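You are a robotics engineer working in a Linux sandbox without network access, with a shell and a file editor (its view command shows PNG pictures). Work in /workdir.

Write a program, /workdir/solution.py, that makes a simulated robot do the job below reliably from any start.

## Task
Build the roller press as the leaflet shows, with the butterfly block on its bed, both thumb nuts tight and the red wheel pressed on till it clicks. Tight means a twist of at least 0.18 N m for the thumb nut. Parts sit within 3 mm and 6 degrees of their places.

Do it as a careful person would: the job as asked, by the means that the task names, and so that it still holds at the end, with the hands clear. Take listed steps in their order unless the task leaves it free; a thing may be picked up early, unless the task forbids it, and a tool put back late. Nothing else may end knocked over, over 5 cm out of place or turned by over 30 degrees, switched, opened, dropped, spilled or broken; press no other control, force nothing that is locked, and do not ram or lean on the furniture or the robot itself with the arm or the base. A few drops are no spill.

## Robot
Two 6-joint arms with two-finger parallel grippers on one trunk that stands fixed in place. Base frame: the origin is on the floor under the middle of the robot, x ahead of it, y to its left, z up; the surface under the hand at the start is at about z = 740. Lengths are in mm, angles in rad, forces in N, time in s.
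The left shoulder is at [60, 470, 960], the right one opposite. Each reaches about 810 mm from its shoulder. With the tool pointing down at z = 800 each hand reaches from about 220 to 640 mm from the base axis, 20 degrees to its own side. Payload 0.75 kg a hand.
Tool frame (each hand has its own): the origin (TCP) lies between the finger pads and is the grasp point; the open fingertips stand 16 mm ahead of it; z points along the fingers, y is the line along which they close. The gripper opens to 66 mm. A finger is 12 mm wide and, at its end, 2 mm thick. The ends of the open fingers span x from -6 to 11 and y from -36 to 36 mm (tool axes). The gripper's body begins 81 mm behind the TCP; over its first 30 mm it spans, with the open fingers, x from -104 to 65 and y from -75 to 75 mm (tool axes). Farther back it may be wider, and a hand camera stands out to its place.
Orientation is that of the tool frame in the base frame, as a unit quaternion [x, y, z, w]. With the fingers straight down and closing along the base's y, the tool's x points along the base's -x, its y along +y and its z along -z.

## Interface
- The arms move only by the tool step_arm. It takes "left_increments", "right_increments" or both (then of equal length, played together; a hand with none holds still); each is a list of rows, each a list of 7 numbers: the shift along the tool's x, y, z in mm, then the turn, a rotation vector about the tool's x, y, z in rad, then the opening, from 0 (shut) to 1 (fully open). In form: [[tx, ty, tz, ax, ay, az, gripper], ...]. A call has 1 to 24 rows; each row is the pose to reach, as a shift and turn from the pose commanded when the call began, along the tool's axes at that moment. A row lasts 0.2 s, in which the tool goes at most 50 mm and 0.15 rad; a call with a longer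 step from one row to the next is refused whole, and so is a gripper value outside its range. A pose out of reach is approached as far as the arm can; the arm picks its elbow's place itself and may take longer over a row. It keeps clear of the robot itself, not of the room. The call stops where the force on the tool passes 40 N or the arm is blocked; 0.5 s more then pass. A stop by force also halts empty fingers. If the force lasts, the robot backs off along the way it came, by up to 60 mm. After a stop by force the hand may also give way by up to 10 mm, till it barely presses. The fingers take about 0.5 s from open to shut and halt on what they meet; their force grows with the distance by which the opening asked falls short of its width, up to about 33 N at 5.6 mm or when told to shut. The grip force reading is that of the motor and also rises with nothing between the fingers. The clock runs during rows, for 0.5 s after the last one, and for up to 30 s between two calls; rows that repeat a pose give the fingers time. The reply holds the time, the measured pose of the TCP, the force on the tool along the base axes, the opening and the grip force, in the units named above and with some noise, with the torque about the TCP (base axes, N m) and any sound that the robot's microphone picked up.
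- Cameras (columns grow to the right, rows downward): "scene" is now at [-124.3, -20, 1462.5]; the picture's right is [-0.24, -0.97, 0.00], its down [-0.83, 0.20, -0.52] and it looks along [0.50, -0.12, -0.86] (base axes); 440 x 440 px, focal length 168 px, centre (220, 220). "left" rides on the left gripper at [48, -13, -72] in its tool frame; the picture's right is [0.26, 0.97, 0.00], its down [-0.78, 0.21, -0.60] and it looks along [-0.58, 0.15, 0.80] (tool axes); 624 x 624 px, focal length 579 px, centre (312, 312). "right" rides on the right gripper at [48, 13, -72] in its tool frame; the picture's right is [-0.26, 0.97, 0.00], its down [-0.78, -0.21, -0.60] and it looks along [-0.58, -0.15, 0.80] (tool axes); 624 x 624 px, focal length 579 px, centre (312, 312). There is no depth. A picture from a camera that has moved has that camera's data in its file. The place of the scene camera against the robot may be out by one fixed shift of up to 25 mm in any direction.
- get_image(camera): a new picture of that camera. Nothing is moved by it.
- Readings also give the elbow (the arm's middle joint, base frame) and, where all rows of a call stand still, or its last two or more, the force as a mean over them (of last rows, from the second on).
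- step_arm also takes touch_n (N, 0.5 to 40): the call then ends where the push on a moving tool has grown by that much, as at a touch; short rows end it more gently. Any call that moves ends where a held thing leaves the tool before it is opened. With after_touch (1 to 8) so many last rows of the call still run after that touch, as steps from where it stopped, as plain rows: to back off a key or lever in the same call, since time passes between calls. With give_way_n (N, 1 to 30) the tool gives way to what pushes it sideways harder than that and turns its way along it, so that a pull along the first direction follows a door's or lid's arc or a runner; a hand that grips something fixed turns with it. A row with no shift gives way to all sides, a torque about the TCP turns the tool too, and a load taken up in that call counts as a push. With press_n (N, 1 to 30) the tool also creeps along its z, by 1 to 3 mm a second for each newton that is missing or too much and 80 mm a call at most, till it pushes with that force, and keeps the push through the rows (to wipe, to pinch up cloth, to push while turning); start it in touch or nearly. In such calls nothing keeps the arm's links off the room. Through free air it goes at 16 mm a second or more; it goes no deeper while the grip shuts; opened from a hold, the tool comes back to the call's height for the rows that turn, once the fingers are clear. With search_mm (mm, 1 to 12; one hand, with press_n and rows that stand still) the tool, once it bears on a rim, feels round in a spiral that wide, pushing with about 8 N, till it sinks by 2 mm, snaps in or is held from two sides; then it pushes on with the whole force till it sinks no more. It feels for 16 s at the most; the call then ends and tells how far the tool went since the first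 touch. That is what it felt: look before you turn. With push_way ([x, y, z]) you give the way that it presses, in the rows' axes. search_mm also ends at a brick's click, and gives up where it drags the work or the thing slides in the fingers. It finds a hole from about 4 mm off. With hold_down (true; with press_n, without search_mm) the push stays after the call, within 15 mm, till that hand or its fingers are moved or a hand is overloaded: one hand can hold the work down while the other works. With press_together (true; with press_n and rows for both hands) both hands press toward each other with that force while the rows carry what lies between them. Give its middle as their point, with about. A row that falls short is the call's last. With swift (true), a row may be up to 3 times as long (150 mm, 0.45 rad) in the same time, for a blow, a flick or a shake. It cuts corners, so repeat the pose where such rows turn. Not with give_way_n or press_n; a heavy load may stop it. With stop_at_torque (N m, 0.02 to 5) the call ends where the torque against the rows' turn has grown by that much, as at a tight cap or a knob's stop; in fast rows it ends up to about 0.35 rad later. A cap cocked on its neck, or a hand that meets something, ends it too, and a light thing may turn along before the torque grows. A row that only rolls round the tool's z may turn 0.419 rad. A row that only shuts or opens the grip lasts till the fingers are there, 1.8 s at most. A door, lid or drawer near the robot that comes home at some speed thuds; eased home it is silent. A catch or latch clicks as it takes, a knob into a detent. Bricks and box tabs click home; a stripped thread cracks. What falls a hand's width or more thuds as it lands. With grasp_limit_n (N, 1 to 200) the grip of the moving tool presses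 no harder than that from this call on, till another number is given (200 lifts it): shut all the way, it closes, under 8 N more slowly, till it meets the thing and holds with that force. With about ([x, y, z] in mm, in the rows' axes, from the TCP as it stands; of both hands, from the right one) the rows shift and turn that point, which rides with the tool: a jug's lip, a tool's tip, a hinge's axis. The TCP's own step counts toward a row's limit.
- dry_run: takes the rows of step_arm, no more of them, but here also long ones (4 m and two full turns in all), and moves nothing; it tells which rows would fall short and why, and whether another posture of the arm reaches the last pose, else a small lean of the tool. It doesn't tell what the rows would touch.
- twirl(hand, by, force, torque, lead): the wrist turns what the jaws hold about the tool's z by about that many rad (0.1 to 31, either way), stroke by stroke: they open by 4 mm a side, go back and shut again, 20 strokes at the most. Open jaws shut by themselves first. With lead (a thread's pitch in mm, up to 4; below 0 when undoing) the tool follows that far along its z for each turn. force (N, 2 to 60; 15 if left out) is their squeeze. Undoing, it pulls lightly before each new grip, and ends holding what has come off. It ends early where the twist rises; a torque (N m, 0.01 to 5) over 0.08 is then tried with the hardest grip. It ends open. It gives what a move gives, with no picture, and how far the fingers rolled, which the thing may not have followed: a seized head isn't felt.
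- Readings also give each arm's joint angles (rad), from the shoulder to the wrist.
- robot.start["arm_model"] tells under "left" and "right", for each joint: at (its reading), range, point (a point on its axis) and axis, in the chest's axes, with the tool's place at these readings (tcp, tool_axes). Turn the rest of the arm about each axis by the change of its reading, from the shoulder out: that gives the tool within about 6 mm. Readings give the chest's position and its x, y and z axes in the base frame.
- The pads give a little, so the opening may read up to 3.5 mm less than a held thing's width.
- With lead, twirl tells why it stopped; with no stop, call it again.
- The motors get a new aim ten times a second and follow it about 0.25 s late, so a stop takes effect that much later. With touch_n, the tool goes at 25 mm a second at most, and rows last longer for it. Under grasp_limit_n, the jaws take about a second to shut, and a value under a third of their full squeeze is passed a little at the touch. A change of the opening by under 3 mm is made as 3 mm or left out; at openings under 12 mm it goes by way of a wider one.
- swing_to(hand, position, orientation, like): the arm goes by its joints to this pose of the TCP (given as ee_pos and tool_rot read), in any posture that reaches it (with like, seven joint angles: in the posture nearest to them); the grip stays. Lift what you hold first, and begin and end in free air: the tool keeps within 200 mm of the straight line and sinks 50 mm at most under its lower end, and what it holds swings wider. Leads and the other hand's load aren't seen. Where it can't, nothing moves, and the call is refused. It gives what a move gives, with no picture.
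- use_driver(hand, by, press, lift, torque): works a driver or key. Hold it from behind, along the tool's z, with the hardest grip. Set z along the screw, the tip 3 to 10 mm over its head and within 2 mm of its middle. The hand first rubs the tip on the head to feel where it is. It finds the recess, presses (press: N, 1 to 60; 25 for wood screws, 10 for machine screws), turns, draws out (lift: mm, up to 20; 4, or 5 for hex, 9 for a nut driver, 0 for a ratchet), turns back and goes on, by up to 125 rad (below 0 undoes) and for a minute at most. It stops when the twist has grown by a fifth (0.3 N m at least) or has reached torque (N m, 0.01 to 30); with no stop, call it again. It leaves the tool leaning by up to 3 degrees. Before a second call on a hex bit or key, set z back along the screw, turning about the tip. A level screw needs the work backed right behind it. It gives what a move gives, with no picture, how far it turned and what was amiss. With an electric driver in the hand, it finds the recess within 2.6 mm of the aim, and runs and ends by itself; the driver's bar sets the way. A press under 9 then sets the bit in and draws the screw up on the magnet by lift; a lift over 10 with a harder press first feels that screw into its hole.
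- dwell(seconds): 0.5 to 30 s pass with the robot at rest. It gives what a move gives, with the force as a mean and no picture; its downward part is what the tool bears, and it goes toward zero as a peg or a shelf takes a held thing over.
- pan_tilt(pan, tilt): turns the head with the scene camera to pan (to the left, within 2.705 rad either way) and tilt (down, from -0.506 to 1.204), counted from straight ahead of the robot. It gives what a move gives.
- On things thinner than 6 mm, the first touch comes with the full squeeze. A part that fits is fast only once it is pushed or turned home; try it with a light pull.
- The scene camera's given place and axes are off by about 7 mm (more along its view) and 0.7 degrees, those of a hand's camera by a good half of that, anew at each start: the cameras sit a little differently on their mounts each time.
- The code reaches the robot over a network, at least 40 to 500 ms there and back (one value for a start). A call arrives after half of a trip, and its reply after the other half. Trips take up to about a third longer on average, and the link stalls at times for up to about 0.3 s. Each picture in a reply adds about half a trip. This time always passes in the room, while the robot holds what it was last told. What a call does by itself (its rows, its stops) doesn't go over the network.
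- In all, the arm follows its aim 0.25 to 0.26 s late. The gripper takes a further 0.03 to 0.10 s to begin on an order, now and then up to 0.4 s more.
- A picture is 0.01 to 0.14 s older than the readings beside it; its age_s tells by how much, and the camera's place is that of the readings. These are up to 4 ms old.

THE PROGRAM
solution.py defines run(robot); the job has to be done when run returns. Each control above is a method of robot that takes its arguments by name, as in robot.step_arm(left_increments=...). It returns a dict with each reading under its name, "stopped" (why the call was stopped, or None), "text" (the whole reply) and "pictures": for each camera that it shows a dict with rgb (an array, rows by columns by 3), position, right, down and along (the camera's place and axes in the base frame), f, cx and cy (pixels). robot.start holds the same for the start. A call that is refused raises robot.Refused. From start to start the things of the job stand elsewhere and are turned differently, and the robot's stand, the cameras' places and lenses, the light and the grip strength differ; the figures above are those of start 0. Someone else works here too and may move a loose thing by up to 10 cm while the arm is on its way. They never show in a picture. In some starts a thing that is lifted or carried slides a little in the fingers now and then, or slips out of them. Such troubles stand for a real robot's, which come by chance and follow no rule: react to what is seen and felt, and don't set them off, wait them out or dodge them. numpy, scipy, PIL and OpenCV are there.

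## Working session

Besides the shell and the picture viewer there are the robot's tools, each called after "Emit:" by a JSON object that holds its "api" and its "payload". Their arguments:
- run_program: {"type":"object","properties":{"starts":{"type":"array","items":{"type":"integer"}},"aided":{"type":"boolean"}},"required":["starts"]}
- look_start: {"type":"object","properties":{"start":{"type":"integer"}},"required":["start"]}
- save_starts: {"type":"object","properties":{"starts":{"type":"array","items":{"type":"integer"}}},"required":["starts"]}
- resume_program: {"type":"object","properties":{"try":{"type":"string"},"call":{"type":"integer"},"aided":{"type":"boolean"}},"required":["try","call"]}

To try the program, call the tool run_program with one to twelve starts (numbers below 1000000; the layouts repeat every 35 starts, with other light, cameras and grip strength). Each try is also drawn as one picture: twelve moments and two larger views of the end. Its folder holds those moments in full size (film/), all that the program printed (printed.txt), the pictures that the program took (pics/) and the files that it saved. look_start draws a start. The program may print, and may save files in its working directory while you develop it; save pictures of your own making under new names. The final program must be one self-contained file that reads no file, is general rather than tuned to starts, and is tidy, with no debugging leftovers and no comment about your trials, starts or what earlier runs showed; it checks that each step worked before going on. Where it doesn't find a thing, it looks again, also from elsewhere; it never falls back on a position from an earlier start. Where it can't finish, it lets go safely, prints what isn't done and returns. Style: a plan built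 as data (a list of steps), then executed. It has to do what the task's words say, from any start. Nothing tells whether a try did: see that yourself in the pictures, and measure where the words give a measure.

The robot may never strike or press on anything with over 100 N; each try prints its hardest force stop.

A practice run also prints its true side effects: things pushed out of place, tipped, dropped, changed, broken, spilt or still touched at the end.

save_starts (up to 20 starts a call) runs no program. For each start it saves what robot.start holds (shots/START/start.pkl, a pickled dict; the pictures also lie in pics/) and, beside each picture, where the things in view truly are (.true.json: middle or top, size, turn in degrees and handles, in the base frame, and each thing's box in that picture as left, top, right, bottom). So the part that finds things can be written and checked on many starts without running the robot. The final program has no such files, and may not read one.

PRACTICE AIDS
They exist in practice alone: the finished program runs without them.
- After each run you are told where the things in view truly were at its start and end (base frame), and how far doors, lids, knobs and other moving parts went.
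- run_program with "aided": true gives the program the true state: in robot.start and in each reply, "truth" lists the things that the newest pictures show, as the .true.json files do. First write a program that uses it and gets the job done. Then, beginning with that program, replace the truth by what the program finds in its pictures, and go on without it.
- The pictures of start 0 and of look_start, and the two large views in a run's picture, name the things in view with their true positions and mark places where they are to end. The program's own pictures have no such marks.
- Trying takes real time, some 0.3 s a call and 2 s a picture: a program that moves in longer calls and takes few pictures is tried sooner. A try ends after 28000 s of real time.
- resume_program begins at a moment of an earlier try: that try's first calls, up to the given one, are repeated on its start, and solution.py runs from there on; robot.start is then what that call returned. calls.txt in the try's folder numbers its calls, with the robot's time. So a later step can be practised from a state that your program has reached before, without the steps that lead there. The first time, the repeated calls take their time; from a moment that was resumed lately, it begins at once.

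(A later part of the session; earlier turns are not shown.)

```bash
cd /workdir/dev; cat geo.py belief.py arm.py body.py
```

```text
import functools
import itertools

import cv2
import numpy as np
from scipy.ndimage import uniform_filter
from scipy.spatial import ConvexHull
from scipy.spatial.transform import Rotation


def rot(axis, degrees):
    return Rotation.from_euler(axis, degrees, degrees=True).as_matrix()


def pose(p=(0, 0, 0), R=np.eye(3)):
    T = np.eye(4)
    T[:3, :3], T[:3, 3] = R, p
    return T


def inv(T):
    return np.linalg.inv(T)


def apply(T, points):
    return np.asarray(points, float) @ T[:3, :3].T + T[:3, 3]


def twist(v):
    return pose(v[:3], Rotation.from_rotvec(v[3:]).as_matrix())


def untwist(T):
    return np.r_[T[:3, 3], Rotation.from_matrix(T[:3, :3]).as_rotvec()]


def adjoint(T):
    """Carries a small twist from the frame T into the frame that T is given in."""
    A = np.zeros((6, 6))
    A[:3, :3] = A[3:, 3:] = T[:3, :3]
    A[:3, 3:] = np.cross(T[:3, 3], T[:3, :3].T).T
    return A


def hinge(axis, angle, at=(0, 0, 0)):
    """Poses turned about a coordinate axis; the angle may be an array."""
    T = np.zeros(np.shape(angle) + (4, 4)) + pose(at)
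    i, j = (axis + 1) % 3, (axis + 2) % 3
    T[..., i, i] = T[..., j, j] = np.cos(angle)
    T[..., j, i] = np.sin(angle)
    T[..., i, j] = -np.sin(angle)
    return T


def shifted(T, by):
    return pose(by) @ T


def between(A, B, share):
    step = untwist(inv(A) @ B)
    return A @ twist(step * share)


def unit(v):
    return np.asarray(v, float) / np.linalg.norm(v, axis=-1, keepdims=True)


def box(x0, x1, y0, y1, z0, z1):
    return np.array([(x, y, z) for x in (x0, x1) for y in (y0, y1) for z in (z0, z1)], float)


def prism(outline, axis, lo, hi):
    return np.vstack([np.insert(np.array(outline, float), axis, v, axis=1) for v in (lo, hi)])


def circle(r, a=0, b=0, n=24):
    t = np.arange(n) * 2 * np.pi / n
    return np.c_[a + r * np.cos(t), b + r * np.sin(t)]


def rounded(a, b, r):
    t = np.radians(np.arange(0, 91, 15))
    corner = np.c_[a - r + r * np.cos(t), b - r + r * np.sin(t)]
    return np.vstack([corner * s for s in ((1, 1), (-1, 1), (-1, -1), (1, -1))])


def mirrored(pieces, axis):
    flip = np.where(np.arange(3) == axis, -1, 1)
    return list(pieces) + [p * flip for p in pieces]


def yaw_of(T):
    return np.degrees(np.arctan2(T[1, 0], T[0, 0]))
from geo import *


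class Belief:
    """The joint covariance of everything that the pictures help to measure (a Kalman filter)."""

    def __init__(self):
        self.cov = np.zeros((0, 0))
        self.unknowns = []

    def add(self, value, sigma):
        unknown = Unknown(value, slice(len(self.cov), len(self.cov) + len(sigma)))
        self.cov = np.pad(self.cov, (0, len(sigma)))
        self.unknowns.append(unknown)
        self.loosen(unknown, sigma)
        return unknown

    def loosen(self, unknown, sigma, keep=1.0):
        """Adds doubt; of the doubt so far, and its ties to the rest, the share keep remains."""
        self.cov[unknown.at] *= keep
        self.cov[:, unknown.at] *= keep
        sigma = np.asarray(sigma, float)
        self.cov[unknown.at, unknown.at] += np.diag(sigma ** 2) if sigma.ndim == 1 else sigma

    def rebase(self, unknown, J):
        """The unknown's error becomes J times the errors so far."""
        self.cov[unknown.at] = J @ self.cov
        self.cov[:, unknown.at] = self.cov @ J.T

    def measure(self, J, pull, information, floor, only=None):
        """Takes in a fit of J's quantities, never trusted beyond floor, for all unknowns or only one."""
        PJ = self.cov @ J.T
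        gain = PJ @ inv(np.eye(len(J)) + information @ (J @ PJ + floor))
        free = np.zeros(len(self.cov), bool)
        free[slice(None) if only is None else only.at] = True
        self.cov -= gain @ information @ PJ.T * (free | free[:, None])
        self.cov = (self.cov + self.cov.T) / 2
        step = gain @ pull * free
        for unknown in self.unknowns:
            unknown.correct(step[unknown.at])

    def impose(self, J, error, sigma):
        """Takes in that J's quantities are off by error, give or take sigma."""
        self.measure(J, error / sigma ** 2, np.diag(sigma ** -2), 0)


class Unknown:
    """A pose or a list of numbers, with its rows in the covariance."""

    def __init__(self, value, at):
        self.value, self.at = value, at

    def correct(self, step):
        self.value = self.value @ twist(step) if self.value.ndim == 2 else self.value + step


def spread(mm, degrees):
    return np.r_[np.broadcast_to(mm, 3), np.radians(np.broadcast_to(degrees, 3))]
from belief import *

LINKS = ((2, (0, 0, 0)), (1, (0, 0, 0)), (1, (59.54, 0, 300)), (2, (0, 0, 300)), (1, (0, 0, 0)), (2, (0, 0, 199.8)))
LOWEST = np.array([-2.95, -1.75, 0.1, -2.95, 0.2, -2.95])
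HIGHEST = np.array([2.95, 1.2, 3.0, 2.95, 2.15, 2.95])
OPEN = 66.0
DOWN = np.diag([-1.0, 1.0, -1.0])


def chain(q):
    """The frames of the six joints, seen from the shoulder; the last is the tool's."""
    frames = [np.eye(4)]
    for (axis, at), angle in zip(LINKS, np.moveaxis(q, -1, 0)):
        frames.append(frames[-1] @ hinge(axis, angle, at))
    return frames[1:]


def unchain(T):
    """The joints for tool poses seen from the shoulder; nan where they are out of reach."""
    (side, _, upper), lower, hand = LINKS[2][1], LINKS[3][1][2], LINKS[5][1][2]
    x, y, z = np.moveaxis(T[..., :3, 3] - hand * T[..., :3, 2], -1, 0)
    span, crank = np.hypot(side, upper), np.arctan2(side, upper)
    cosine = (x * x + y * y + z * z - span ** 2 - lower ** 2) / (2 * span * lower)
    bend = np.arccos(np.where(abs(cosine) < 0.995, cosine, np.nan))
    waist = np.arctan2(y, x)
    rise = np.arctan2(np.hypot(x, y), z) - np.arctan2(lower * np.sin(bend), span + lower * np.cos(bend))
    M = hinge(1, -rise - bend) @ hinge(2, -waist) @ T
    return np.stack([waist, rise - crank, bend + crank, np.arctan2(M[..., 1, 2], M[..., 0, 2]),
                     np.arccos(np.clip(M[..., 2, 2], -1, 1)), np.arctan2(M[..., 2, 1], -M[..., 2, 0])], axis=-1)


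def weight_torque(q):
    """About how hard the arm's weight turns each joint, in N m."""
    f = np.stack(chain(q), axis=-3)
    at, axes = f[..., :3, 3], f[..., np.arange(6), :3, [axis for axis, _ in LINKS]]
    axes = np.moveaxis(axes, 0, -2)
    elbow, wrist, hand = at[..., 2:3, :], at[..., 3:4, :], at[..., 5:, :] - 120 * f[..., 5:, :3, 2]
    joint = np.arange(6)[:, None]
    lever = 0.8 * (elbow / 2 - at) * (joint < 2) + 0.8 * ((elbow + wrist) / 2 - at) * (joint < 3) + 0.9 * (hand - at)
    return 0.00981 * (lever[..., 0] * axes[..., 1] - lever[..., 1] * axes[..., 0])


def frame_of(picture):
    axes = np.c_[picture["right"], picture["down"], picture["along"]]
    return pose(picture["position"], Rotation.from_matrix(axes).as_matrix())


class Arm:
    """One arm: its readings, what the pictures have taught about it, and its motors' aim."""

    def __init__(self, name, belief, start):
        self.name, self.belief = name, belief
        self.signs = np.where(np.array([1, 0, 0, 1, 0, 1]) & (name == "left"), -1, 1)
        self.shoulder = pose(np.round(np.add(start["chest position"], start["arm_model"][name]["point"][1])))
        self.mount = belief.add(self.shoulder, spread(2, 0.3))
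        self.offsets = belief.add(np.zeros(6), np.radians([1.6] * 6))
        self.sag = belief.add(np.zeros(6), [0, 0.001, 0.002, 0.004, 0.004, 0])
        self.slack = belief.add(np.eye(4), self.SLACK)
        self.q = None
        self.read(start)
        lens = inv(self.shoulder @ chain(self.q)[-1]) @ frame_of(start["pictures"][name])
        self.lens = belief.add(lens, spread(4, 0.45))
        self.aim, self.way = self.q.copy(), np.zeros(6)
        self.trim, self.trim_cov = np.zeros((6, 2)), np.tile(np.diag([0.004, 0.002]) ** 2, (6, 1, 1))
        self.opening = OPEN

    SLACK = spread(0.35, 0.08)

    def read(self, reply):
        """Joint angles from all that a reply tells: the places are finer than the angles."""
        q = np.delete(reply[self.name + "_joint angles"], 2) * self.signs
        f = [self.shoulder @ frame for frame in chain(q)]
        J = self._screws(f)
        rows = [np.eye(6) / 0.0006]
        errors = [np.zeros(6)]
        for key, link, moving in (("_ee_pos", 5, 6), ("_elbow", 2, 2)):
            rows.append((adjoint(pose(-f[link][:3, 3])) @ J)[:3] * (np.arange(6) < moving) / 0.12)
            errors.append((reply[self.name + key] - f[link][:3, 3]) / 0.12)
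        q = q + np.linalg.lstsq(np.vstack(rows), np.hstack(errors), rcond=None)[0]
        if self.q is not None:
            keep = np.exp(-0.05 - np.linalg.norm(q - self.q) / 0.6)
            self.belief.loosen(self.slack, self.SLACK * np.sqrt(1 - keep ** 2), keep)
            self.slack.value = twist(untwist(self.slack.value) * keep)
        self.q = q
        self.width = reply[self.name + "_gripper_width"]
        self.force = np.array(reply[self.name + "_ft_force"])

    @staticmethod
    def _screws(frames):
        return np.array([adjoint(frame)[:, 3 + axis] for frame, (axis, _) in zip(frames, LINKS)]).T

    def frames(self, q):
        """Where the joints truly are at these readings."""
        true = q + self.offsets.value + self.sag.value * weight_torque(q)
        return [self.mount.value @ frame for frame in chain(true)]

    def tool(self, q=None):
        return self.frames(self.q if q is None else q)[-1] @ self.slack.value

    def camera(self, q=None):
        return self.tool(q) @ self.lens.value

    def joints(self, T, rough=False):
        """The readings at which the tool truly has these poses; nan where it cannot."""
        q = unchain(inv(self.mount.value) @ T @ inv(self.slack.value)) - self.offsets.value
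        if not rough:
            q = q - self.sag.value * weight_torque(q - self.sag.value * weight_torque(q))
        return np.where(((q > LOWEST) & (q < HIGHEST)).all(-1, keepdims=True), q, np.nan)

    def pose(self):
        return self.tool()

    def doubt(self, q=None):
        """How the tool moves with each unknown."""
        q = self.q if q is None else q
        J = np.zeros((6, len(self.belief.cov)))
        J[:, self.mount.at] = adjoint(self.mount.value)
        J[:, self.offsets.at] = self._screws(self.frames(q))
        J[:, self.sag.at] = J[:, self.offsets.at] * weight_torque(q)
        J[:, self.slack.at] = adjoint(self.tool(q))
        return J

    def camera_doubt(self, q):
        J = self.doubt(q)
        J[:, self.lens.at] = adjoint(self.camera(q))
        return J

    def lead(self, q, way):
        """How far the aim must lie beyond the readings for each joint to creep this way."""
        load = weight_torque(q)[1]
        droop = np.array([0, 1 + 2.4 * load, 8, 0, 1.5, 0])
        friction = np.array([3, 4.5 + 1.2 * abs(load), 7, 3, 5, 3])
        return (way * friction - droop) / 1000 + self.trim[:, 0] + way * self.trim[:, 1]

    def lag(self):
        """How far the joints are held back by something else than their friction."""
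        slack = self.aim - self.q
        return slack - slack.clip(*np.sort([self.lead(self.q, way * np.ones(6)) for way in (-1, 1)], axis=0))

    def aims(self, path, load=0):
        """The aims that bring the readings along a path of joint angles, despite friction and a load."""
        last, aim, way, aims = self.q, self.aim, self.way, []
        for q in path:
            moves = abs(q - last) > 0.0002
            way = np.where(moves, np.sign(q - last), way)
            aim = np.where(moves, q + self.lead(q, way) + load, aim)
            last = np.where(moves, q, last)
            aims.append(aim)
        return aims, way

    def learn(self, before, goal):
        """Trims the leads by how the last move through free air came out."""
        asked, stuck = abs(goal - before) > 0.0002, abs(self.q - before) < 0.0002
        miss = self.aim - self.q - self.lead(self.q, self.way) + 0.0005 * self.way * stuck
        far = min(np.linalg.norm(goal - before) / 0.4, 1)
        self.trim_cov += np.diag(np.array([0.0003, 0.0003]) ** 2 + far * np.array([0.002, 0.001]) ** 2)
        noise = np.where(np.arange(6) < 3, 0.0002, 0.002) + 0.001 * np.minimum(abs(goal - before) / 0.05, 1)
        for j in np.flatnonzero(asked & (abs(miss) < 0.03)):
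            tie = self.trim_cov[j] @ (1, self.way[j])
            gain = tie / (tie @ (1, self.way[j]) + noise[j] ** 2)
            self.trim[j] += gain * miss[j]
            self.trim_cov[j] -= np.outer(gain, tie)

    def without_wrist(self, point, target):
        """The joints that bring a point of the tool to a target nearby, with the wrist left as it is."""
        q = self.q.copy()
        for _ in range(3):
            at = apply(self.tool(q), point)
            q[:3] += np.linalg.solve((adjoint(pose(-at)) @ self._screws(self.frames(q)))[:3, :3], target - at)
        return q

    def rows(self, aims, opening):
        start = inv(chain(self.aim)[-1])
        return [[*map(float, untwist(start @ chain(aim)[-1])), opening / OPEN] for aim in aims]


class Head:
    """The scene camera, which is left as it stands."""

    name, q = "scene", None

    def __init__(self, belief, start):
        self.belief = belief
        self.lens = belief.add(frame_of(start["pictures"]["scene"]), spread(15, 0.8))

    def camera(self, q=None):
        return self.lens.value

    def camera_doubt(self, q):
        J = np.zeros((6, len(self.belief.cov)))
        J[:, self.lens.at] = adjoint(self.lens.value)
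        return J


def paced(path, speed):
    """Cuts a path of joint angles into rows that set off and arrive softly; speed is in mm a row."""
    path = np.array(path)
    fine = np.vstack([np.linspace(a, b, 12, endpoint=False) for a, b in zip(path, path[1:])] + [path[-1:]])
    T = chain(fine)[-1]
    shift = np.linalg.norm(np.diff(T[:, :3, 3], axis=0), axis=1)
    turn = Rotation.from_matrix(T[:-1, :3, :3].transpose(0, 2, 1) @ T[1:, :3, :3]).magnitude()
    run = np.r_[0, np.cumsum(np.maximum(shift, turn * 290) + 1e-9)]
    steps, room = [], run[-1]
    while room > 0:
        steps.append(min(speed, 1.5 + 0.9 * (run[-1] - room), 8 + room / 2))
        room -= steps[-1]
    at = np.cumsum(steps[::-1]) * run[-1] / sum(steps)
    return np.array([np.interp(at, run, column) for column in fine.T]).T
from arm import *


class Trouble(Exception):
    """Something did not go as planned; the step may be tried again."""


class Body:
    """Moves the arms and keeps their readings up to date."""

    def __init__(self, robot):
        self.robot, self.belief = robot, Belief()
        self.arms = [Arm(name, self.belief, robot.start) for name in ("left", "right")]
        self.left, self.right = self.arms
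        self.reply = robot.start

    def other(self, arm):
        return self.right if arm is self.left else self.left

    def note(self, reply):
        self.reply = reply
        for arm in self.arms:
            arm.read(reply)
        return reply

    def send(self, aims, **options):
        """Sends rows of aims for one arm or both."""
        for first in range(0, max(map(len, aims.values())), 24):
            batch = {arm: rows[first:first + 24] for arm, rows in aims.items()}
            rows = {arm.name + "_increments": arm.rows(batch[arm], arm.opening) for arm in batch}
            reply = self.note(self.robot.step_arm(**rows, **options))
            stopped = reply["stopped"] or "out of reach" in reply["text"] and "the arm fell short of its pose"
            for arm in batch:
                arm.aim = batch[arm][-1]
            if stopped:
                for arm in batch:
                    self.regain(arm)
                raise Trouble(stopped)

    def regain(self, arm):
        """Sets the aim anew, to where the arm is, after the robot has moved it by itself."""
        arm.way = np.zeros(6)
        arm.aim = arm.q + arm.lead(arm.q, arm.way)
        T = arm.shoulder @ chain(arm.aim)[-1]
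        self.note(self.robot.swing_to(hand=arm.name, position=T[:3, 3].tolist(),
                                      orientation=Rotation.from_matrix(T[:3, :3]).as_quat().tolist(),
                                      like=np.insert(arm.aim * arm.signs, 2, 0).tolist()))

    def follow(self, arm, path, speed=30.0, free=True, load=0, **options):
        """Moves along a path of joint angles; a move through free air teaches about the friction."""
        if np.isnan(path).any():
            raise Trouble("a pose is out of reach")
        before = arm.q
        aims, arm.way = arm.aims(paced([arm.q, *path], speed), load)
        self.send({arm: aims}, **options)
        if free:
            arm.learn(before, path[-1])

    def line(self, arm, T, speed=12.0, **options):
        """Moves the tool straight to a pose."""
        self.follow(arm, arm.joints(np.array([between(arm.tool(), T, k / 6) for k in range(1, 7)])), speed, **options)

    def relax(self, arm, joints=slice(None), **options):
        """Puts the aim where it pulls the joints neither way, so that they do not creep."""
        aim = arm.aim.copy()
        aim[joints] = (arm.q + arm.lead(arm.q, np.zeros(6)))[joints]
        self.send({arm: paced([arm.aim, aim], 12)}, **options)

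    def nudge(self, arm, point, target, within=0.15, rounds=6, free=True):
        """Brings a point of the tool to a target by the three large joints, which move without jerks."""
        for _ in range(rounds):
            miss = target - apply(arm.tool(), point)
            if np.linalg.norm(miss * (1, 1, 0.3)) < within:
                return
            self.follow(arm, [arm.without_wrist(point, target)], 3.0, free)

    def grip(self, arm, opening, **options):
        arm.opening = opening
        self.send({arm: [arm.aim]}, **options)
```

```bash
cd /workdir/dev; cat shape.py parts.py
```

```text
from geo import *


class Solid:
    """A union of convex pieces."""

    def __init__(self, pieces, step=12.0):
        self.pieces, self.corners = pieces, np.vstack(pieces)
        self.hulls = [ConvexHull(piece) for piece in pieces]
        planes = [np.unique(hull.equations.round(6), axis=0) for hull in self.hulls]
        self.first = np.cumsum([0] + [len(p) for p in planes[:-1]])
        self.planes = np.vstack(planes)
        self.low, self.high = self.corners.min(0), self.corners.max(0)
        self.middle = (self.low + self.high) / 2
        self.radius = np.linalg.norm(self.corners - self.middle, axis=1).max()
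        edges = []
        for piece, hull in zip(pieces, self.hulls):
            for i, around in enumerate(hull.neighbors):
                for k, j in enumerate(around):
                    n1, n2 = hull.equations[[i, j], :3]
                    if j > i and n1 @ n2 < 0.9999:
                        edges.append((*piece[np.delete(hull.simplices[i], k)], n1, n2))
        self.edges = self._sample(edges, step)
        probes = np.vstack([self.corners, self.edges[:, 0]])
        self.probes = probes[np.unique((probes / step).round(), axis=0, return_index=True)[1]]

    @staticmethod
    def _sample(edges, step):
        """Points along the edges, each with the edge's direction and the normals of its two faces."""
        rows = []
        for a, b, n1, n2 in edges:
            length = np.linalg.norm(b - a)
            count = int(length / step + 0.7)
            rows += [(a + (b - a) * (k + 0.5) / count, (b - a) / length, n1, n2) for k in range(count)]
        return np.array(rows)

    def nearest(self, points, limit):
        """How near the nearest of the points comes, or limit if that is less."""
        points = points[((points > self.low - limit) & (points < self.high + limit)).all(1)]
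        return min(self.distance(points).min(), limit) if len(points) else limit

    def distance(self, points):
        """How far points lie outside (a lower bound); below zero inside."""
        d = points @ self.planes[:, :3].T + self.planes[:, 3]
        return np.maximum.reduceat(d, self.first, axis=1).min(1)

    def hides(self, eye, points, grow=-0.03):
        """Which of the sight lines from the eye to the points pass through the solid."""
        start = self.planes[:, :3] @ eye + self.planes[:, 3] - grow
        rate = (points - eye) @ self.planes[:, :3].T
        t = -start / np.where(abs(rate) < 1e-9, 1e-9, rate)
        enter = np.maximum.reduceat(np.where(rate < 0, t, -np.inf), self.first, axis=1)
        leave = np.minimum.reduceat(np.where(rate >= 0, t, np.inf), self.first, axis=1)
        return (np.maximum(enter, 0) < np.minimum(leave, 1)).any(1)

    def skin(self, count):
        """Points strewn evenly over the surface, with their normals and the numbers of their pieces."""
        rng = np.random.default_rng(0)
        faces = np.vstack([piece[hull.simplices] for piece, hull in zip(self.pieces, self.hulls)])
        normals = np.vstack([hull.equations[:, :3] for hull in self.hulls])
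        owner = np.concatenate([[i] * len(hull.simplices) for i, hull in enumerate(self.hulls)])
        area = np.linalg.norm(np.cross(faces[:, 1] - faces[:, 0], faces[:, 2] - faces[:, 0]), axis=1)
        k = np.searchsorted(np.cumsum(area), (np.arange(count) + 0.5) / count * area.sum())
        k = rng.permutation(k)
        points = (faces[k] * rng.dirichlet((1, 1, 1), count)[:, :, None]).sum(1)
        outer = self.distance(points + 0.1 * normals[k]) > 0.05
        return points[outer], normals[k][outer], owner[k][outer]


class Shape(Solid):
    """A solid with what a camera can see of it: points along its edges, and spots of its paints."""

    def __init__(self, pieces, paints, marks=(), step=2.0, spin=None):
        super().__init__(pieces, step)
        self.spin = spin
        rows = self.edges
        turn = np.radians(np.arange(5, 360, 10))[:, None, None]
        ring = rows[:, 0] + 0.05 * (np.cos(turn) * rows[:, 2] + np.sin(turn) * np.cross(rows[:, 1], rows[:, 2]))
        filled = np.mean([self.distance(points) < 1e-4 for points in ring], axis=0)
        smooth = (rows[:, 2] * rows[:, 3]).sum(1) > 0.9
        rows = rows[np.where(smooth, filled < 0.52, (abs(filled - 0.5) > 0.07) & (filled < 0.93))]
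        rows = rows[np.unique((rows[:, 0] / (0.3 * step)).round(), axis=0, return_index=True)[1]]
        solid = len(rows)
        for line, normal, _ in marks:
            flat = [(a, b, normal, -np.array(normal)) for a, b in zip(line, np.roll(line, 1, axis=0))]
            rows = np.vstack([rows, self._sample(flat, step)])
        self.drawn = np.arange(len(rows)) >= solid
        self.points, self.along, self.n1, self.n2 = rows.transpose(1, 0, 2)
        self.smooth = (self.n1 * self.n2).sum(1) > 0.9
        self.spots, self.facing, owner = self.skin(600)
        self.paint = np.array(paints, dtype=object)[np.minimum(owner, len(paints) - 1)]
        for line, normal, paint in marks:
            across = np.flatnonzero(np.array(normal) == 0)
            outline = line[:, across].astype(np.float32)
            inside = [cv2.pointPolygonTest(outline, tuple(spot[across]), False) > 0 for spot in self.spots]
            self.paint[inside & (self.facing @ normal > 0.9)] = paint
        self._views = {}

    def edges_from(self, eye):
        """The edge points that show from the eye, and for each whether it lies on the outline."""
        f1, f2 = ((eye - self.points) * self.n1).sum(1), ((eye - self.points) * self.n2).sum(1)
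        k = np.flatnonzero(np.where(self.smooth, f1 * f2 < 0, (f1 > 0) | ((f2 > 0) & ~self.drawn)))
        k = k[~self.hides(eye, self.points[k])]
        return k, f1[k] * f2[k] < 0

    def spots_from(self, eye):
        slant = (unit(eye - self.spots) * self.facing).sum(1)
        k = np.flatnonzero((slant > np.linspace(0.1, 0.9, len(slant))) & (self.paint != ""))
        return k[~self.hides(eye, self.spots[k])]

    def glance(self, eye):
        """A few edge points and spots that show from about there; kept for the next time."""
        key = tuple(np.round(unit(eye - self.middle) * 7))
        if key not in self._views:
            edges, outline = self.edges_from(eye)
            order = np.argsort(np.random.default_rng(0).random(len(edges)) * np.where(outline, 0.4, 1))
            self._views[key] = np.resize(edges[order], 80), np.resize(self.spots_from(eye), 30)
        return self._views[key]
from shape import *

UP = (0, 0, 1)
RODS = ((68, 16), (-68, -16))


def flat(outline, axis, at):
    return np.insert(np.array(outline, float), axis, at, axis=1)


def base_shape():
    outline = rounded(85, 70, 8)
    end = prism(np.vstack([outline[outline[:, 0] > 0], [(54.5, 70), (54.5, -70)]]), 2, 0, 20)
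    plate = (mirrored([end] + mirrored([box(20.5, 54.5, 28.5, 70, 0, 20)], 1), 0)
             + mirrored([box(-20.5, 20.5, 56.5, 70, 0, 20), box(-20.5, 20.5, 28.5, 43.5, 0, 20)], 1)
             + [box(-39.5, 39.5, -28.5, 28.5, 0, 20), box(-54.5, 54.5, -70, 70, 0, 8)])
    rods = [np.vstack([prism(circle(4, x, y, 16), 2, 20, 125), flat(circle(3, x, y, 16), 2, 128)]) for x, y in RODS]
    label = flat([(-76, -62.7), (-32, -62.7), (-32, -46.3), (-76, -46.3)], 2, 20)
    return Shape(plate + rods, ["green"] * len(plate) + [""], [(label, UP, "warm")], step=3)


def cheek_shape():
    prong = prism([(8.1, 25), (28, 25), (28, 100), (10.1, 100), (8.1, 98)], 0, -7, 7)
    return Shape(mirrored([prong], 1) + [box(-7, 7, -28, 28, 0, 25)], ["green"])


def rest_shape():
    head = prism([(-20, 33), (20, 33), (34, 48), (34, 55), (-34, 55), (-34, 48)], 1, -6, 6)
    ear = prism([(29, 55), (34, 55), (34, 61), (30.6, 61), (29, 59.4)], 1, -6, 6)
    return Shape([box(-20, 20, -6, 6, 0, 33), head] + mirrored([ear], 0), ["white"])


def slider_shape(height, notch, paint, notch_below):
    """A bearing or a pressure block: a notched body between two flanges."""
    (y0, z0), (y1, z1), y2 = notch
    halves = ([(0, 0), (7.7, 0), (7.7, z0), (0, z0)], [(y0, z0), (7.7, z0), (7.7, z1), (y1, z1)],
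              [(y1, z1), (7.7, z1), (7.7, height), (y2, height)])
    pieces = [prism(half, 0, -10.5, 10.5) for half in halves] + mirrored([box(7.5, 10.5, 7.7, 13, 0, height)], 0)
    pieces = [piece * (1, 1, -1) + (0, 0, height) if notch_below else piece for piece in mirrored(pieces, 1)]
    return Shape(pieces, [paint], step=1.5)


def roller_shape(reach, paint):
    return Shape([prism(circle(15, n=32), 0, -33, 33), prism(circle(4, n=16), 0, -60, reach)], [paint, "steel"], spin=0)


def bed_shape():
    frame = [box(-26, 26, -80.6, -76.6, 8, 12), box(-26, 26, -39, -35, 8, 12)] + mirrored([box(22, 26, -76.6, -39, 8, 12)], 0)
    return Shape([box(-28, 28, -85, 85, 0, 8)] + frame, ["dark"], step=2.5)


def block_shape():
    wing = np.array([(1.6, 8.3), (5, 11.4), (10, 13.7), (14, 13.9), (16.5, 12.7), (17.8, 10.6), (16.9, 6.2), (13.3, 1.9),
                     (8.3, -1.1), (11.6, -6.8), (12, -9.6), (10.7, -11.7), (7.6, -12.2), (4, -10.4), (2, -8.6)])
    butterfly = flat(np.vstack([wing, wing[::-1] * (-1, 1)]), 2, 13.5)
    return Shape([box(-21, 21, -18, 18, 0, 12)], ["warm"], [(butterfly, UP, "teal")])


def bridge_shape():
    holes = [(flat(circle(4.7, x, y, 12), 2, 10), UP, "") for x, y in RODS]
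    return Shape([prism(rounded(82, 25, 6), 2, 0, 10)], ["green"], holes, step=2.5)


def nut_shape():
    return Shape([np.vstack([prism(circle(12.5), 2, 0, 13.5), flat(circle(11.3), 2, 15)])], ["gold"], step=1.5, spin=2)


def wheel_shape():
    return Shape([np.vstack([prism(circle(24.6, n=32), 0, -8, 8), prism(circle(23.6, n=32), 0, -9, 9)])], ["red"], [(flat(circle(4.4, n=12), 0, -9), (-1, 0, 0), "")], spin=0)


def finger_pieces():
    """One finger; y counts from half the opening."""
    tip = flat([(-0.7, 0), (9.2, 0), (9.2, 2), (-0.7, 2)], 2, 15.1)
    waist = flat([(-17, 4.4), (18, 4.4), (18, 21.5), (-17, 21.5)], 2, -29)
    return [np.vstack([tip, waist]), np.vstack([waist, box(-29, 31, 6.5, 29, -62, -52)]), box(-21, 21, 8, 30, -81, -62)]


def palm_pieces(*sides):
    housing = prism([(-28, -152), (-28, -125), (-62, -122), (-95, -101), (-115, -122), (-75, -155)], 1, -23, 23)
    return [box(-24, 26, -75, 75, -107, -81), box(-28, 24, -20, 20, -200, -107), housing,
            *(box(26, 68, 0, 28 * side, -95, -66) for side in sides)]


class Kind:
    """A sort of thing: its shape, the patch of paint it is spotted by, how it may lie and be pinched."""

    def __init__(self, name, count, shape, patch, pinches=(), lies=(np.eye(3),), same_turned=True, rocks=False, askew=180):
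        self.name, self.count, self.shape, self.pinches, self.rocks = name, count, shape, pinches, rocks
        self.paint, self.girth, self.patch = patch[0], patch[1], np.array(patch[2:] or shape.middle, float)
        self.same_turned, self.fixed = same_turned, askew < 180
        self.twins = [pose(R=rot("z", yaw)) for yaw in (0, 180)[:1 + same_turned]]
        if shape.spin is not None:
            self.twins = [twin @ pose(R=rot("xyz"[shape.spin], a)) for twin in self.twins for a in range(0, 360, 15)]
        tilts = [rot("zxz", (-a, 20, a)) for a in range(0, 360, 60) if rocks]
        turns = [rot("z", yaw) @ lie for lie in [*lies, *tilts] for yaw in range(-askew, askew + 1, 10)]
        turns = {self.looks(R): R for R in turns}.values()
        self.stances = [pose((0, 0, self.rise(pose(R=R)) - (R @ shape.middle)[2]), R) for R in turns]
        self.height = apply(self.stances[0], self.patch)[2]

    def looks(self, R):
        """A key that is the same for turns that cannot be told apart."""
        axes = slice(None) if self.shape.spin is None else self.shape.spin
        return min(tuple((R @ twin[:3, :3])[:, axes].round(1).flat) for twin in self.twins)

    def rise(self, T):
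        """About how high the middle stands over the table, turned as in T."""
        return 4 - ((self.shape.corners - self.shape.middle) @ T[2, :3]).min()


def pinches(across, width, *points, cost=0.0):
    """Ways to pinch across an axis, with the fingers' ends 5 mm beyond each point."""
    return [(across, width, point, cost) for point in points]


def slider_pinches(height, other):
    return (pinches(0, 21, (0, 0, height)) + pinches(0, 21, (0, 5, height), (0, 0, other), cost=0.7)
            + pinches(1, 26, (9, 0, 14), cost=2))


ON_SIDES = (np.eye(3), rot("y", 90), rot("x", 90), rot("x", 180))
BOARD = Kind("board", 2, Shape([box(-150, 150, -125, 125, 0, 6)], ["grey"], step=5), ("grey", 130), askew=20)
LEAFLET = Kind("leaflet", 1, Shape([prism([(0, 0), (1, 0), (126, 269), (125, 269)], 1, -210, 210)], ["paper"], step=8),
               ("paper", 170), same_turned=False, askew=30)
BASE = Kind("base", 1, base_shape(), ("green", 80, 0, 0, 20), pinches(1, 13.5, (0, 63.2, 15), (0, -63.2, 15)),
            same_turned=False)
CHEEK = Kind("cheek", 2, cheek_shape(), ("green", 35), pinches(1, 56, (0, 0, 84)) + pinches(0, 14, (0, 18, 84), cost=1.5),
             (np.eye(3), rot("y", 90)))
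BEARING = Kind("bearing", 2, slider_shape(20, ((2.1, 10), (4.6, 13), 6.4), "gold", False), ("gold", 16),
               slider_pinches(8, 14), ON_SIDES, rocks=True)
DRIVE = Kind("drive roller", 1, roller_shape(96, "steel"), ("steel", 25, 0, 0, 0), pinches(1, 30, (2, 0, -3)),
             same_turned=False)
REST = Kind("bed rest", 2, rest_shape(), ("white", 30), pinches(1, 12, (0, 0, 47)) + pinches(1, 12, (24, 0, 50), cost=0.7)
            + pinches(0, 40, (0, 0, 20), cost=3), (np.eye(3), rot("x", 90)))
BED = Kind("bed", 1, bed_shape(), ("dark", 45), pinches(0, 56, (0, 0, 6.5)) + pinches(0, 56, (0, -35, 6.5), (0, 35, 6.5), cost=0.5)
           + pinches(0, 56, (0, -67, 6.5), cost=3), same_turned=False, rocks=True)
BLOCK = Kind("butterfly block", 1, block_shape(), ("teal", 14, 0, 0, 13), pinches(0, 42, (0, 0, 10)) + pinches(1, 36, (0, 0, 10)),
             same_turned=False, rocks=True)
ROLLER = Kind("top roller", 1, roller_shape(60, "blue"), ("blue", 25), pinches(1, 30, (0, 0, -3)))
PRESSER = Kind("pressure block", 2, slider_shape(26, ((2.1, 18), (4.3, 21), 5.5), "black", True), ("black", 17),
               slider_pinches(20, 14), ON_SIDES, rocks=True)
BRIDGE = Kind("bridge", 1, bridge_shape(), ("green", 45), pinches(1, 50, (0, 0, 7)) + pinches(1, 50, (25, 0, 7), cost=1))
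NUT = Kind("thumb nut", 2, nut_shape(), ("gold", 13), pinches(1, 25, (0, 0, 8)) + pinches(1, 25, (0, 0, 11), cost=1.5), same_turned=False, rocks=True)
WHEEL = Kind("wheel", 1, wheel_shape(), ("red", 24), pinches(1, 49, (0, 0, -3)), (np.eye(3), rot("y", 90), rot("y", -90)),
             same_turned=False)
PARTS = (BASE, WHEEL, ROLLER, BLOCK, BRIDGE, CHEEK, NUT, BEARING, BED, REST, DRIVE, PRESSER)


class Step:
    """A step of the leaflet: a part, its place on the base, and how it gets there.

    The part comes in against the direction way, guided by the part of the earlier step host (else by the base)
    over the last travel mm; it is let go short mm before its place."""

    def __init__(self, kind, at, travel, host=None, short=0.0, way=UP):
        self.kind, self.place, self.travel, self.short, self.way = kind, pose(at), travel, short, np.array(way, float)
        self.host, self.thing = host, None


def leaflet_steps():
    cheeks = [Step(CHEEK, (x, 0, 8), 12) for x in (47, -47)]
    drive, bed = Step(DRIVE, (0, 0, 47), 65), Step(BED, (0, 0, 63), 6)
    return [
        *cheeks,
        *(Step(BEARING, (x, 0, 33), 75, cheek) for x, cheek in zip((47, -47), cheeks)),
        drive,
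        *(Step(REST, (0, y, 8), 12) for y in (50, -50)),
        bed,
        Step(BLOCK, (0, -57.8, 71), 4, bed, short=1.5),
        Step(ROLLER, (0, 0, 86), 26),
        *(Step(PRESSER, (x, 0, 82), 26, cheek, short=6) for x, cheek in zip((47, -47), cheeks)),
        Step(BRIDGE, (0, 0, 108), 20.5),
        *(Step(NUT, (x, y, 118), 10.5) for x, y in RODS),
        Step(WHEEL, (96, 0, 47), 9, drive, way=(1, 0, 0)),
    ]
```

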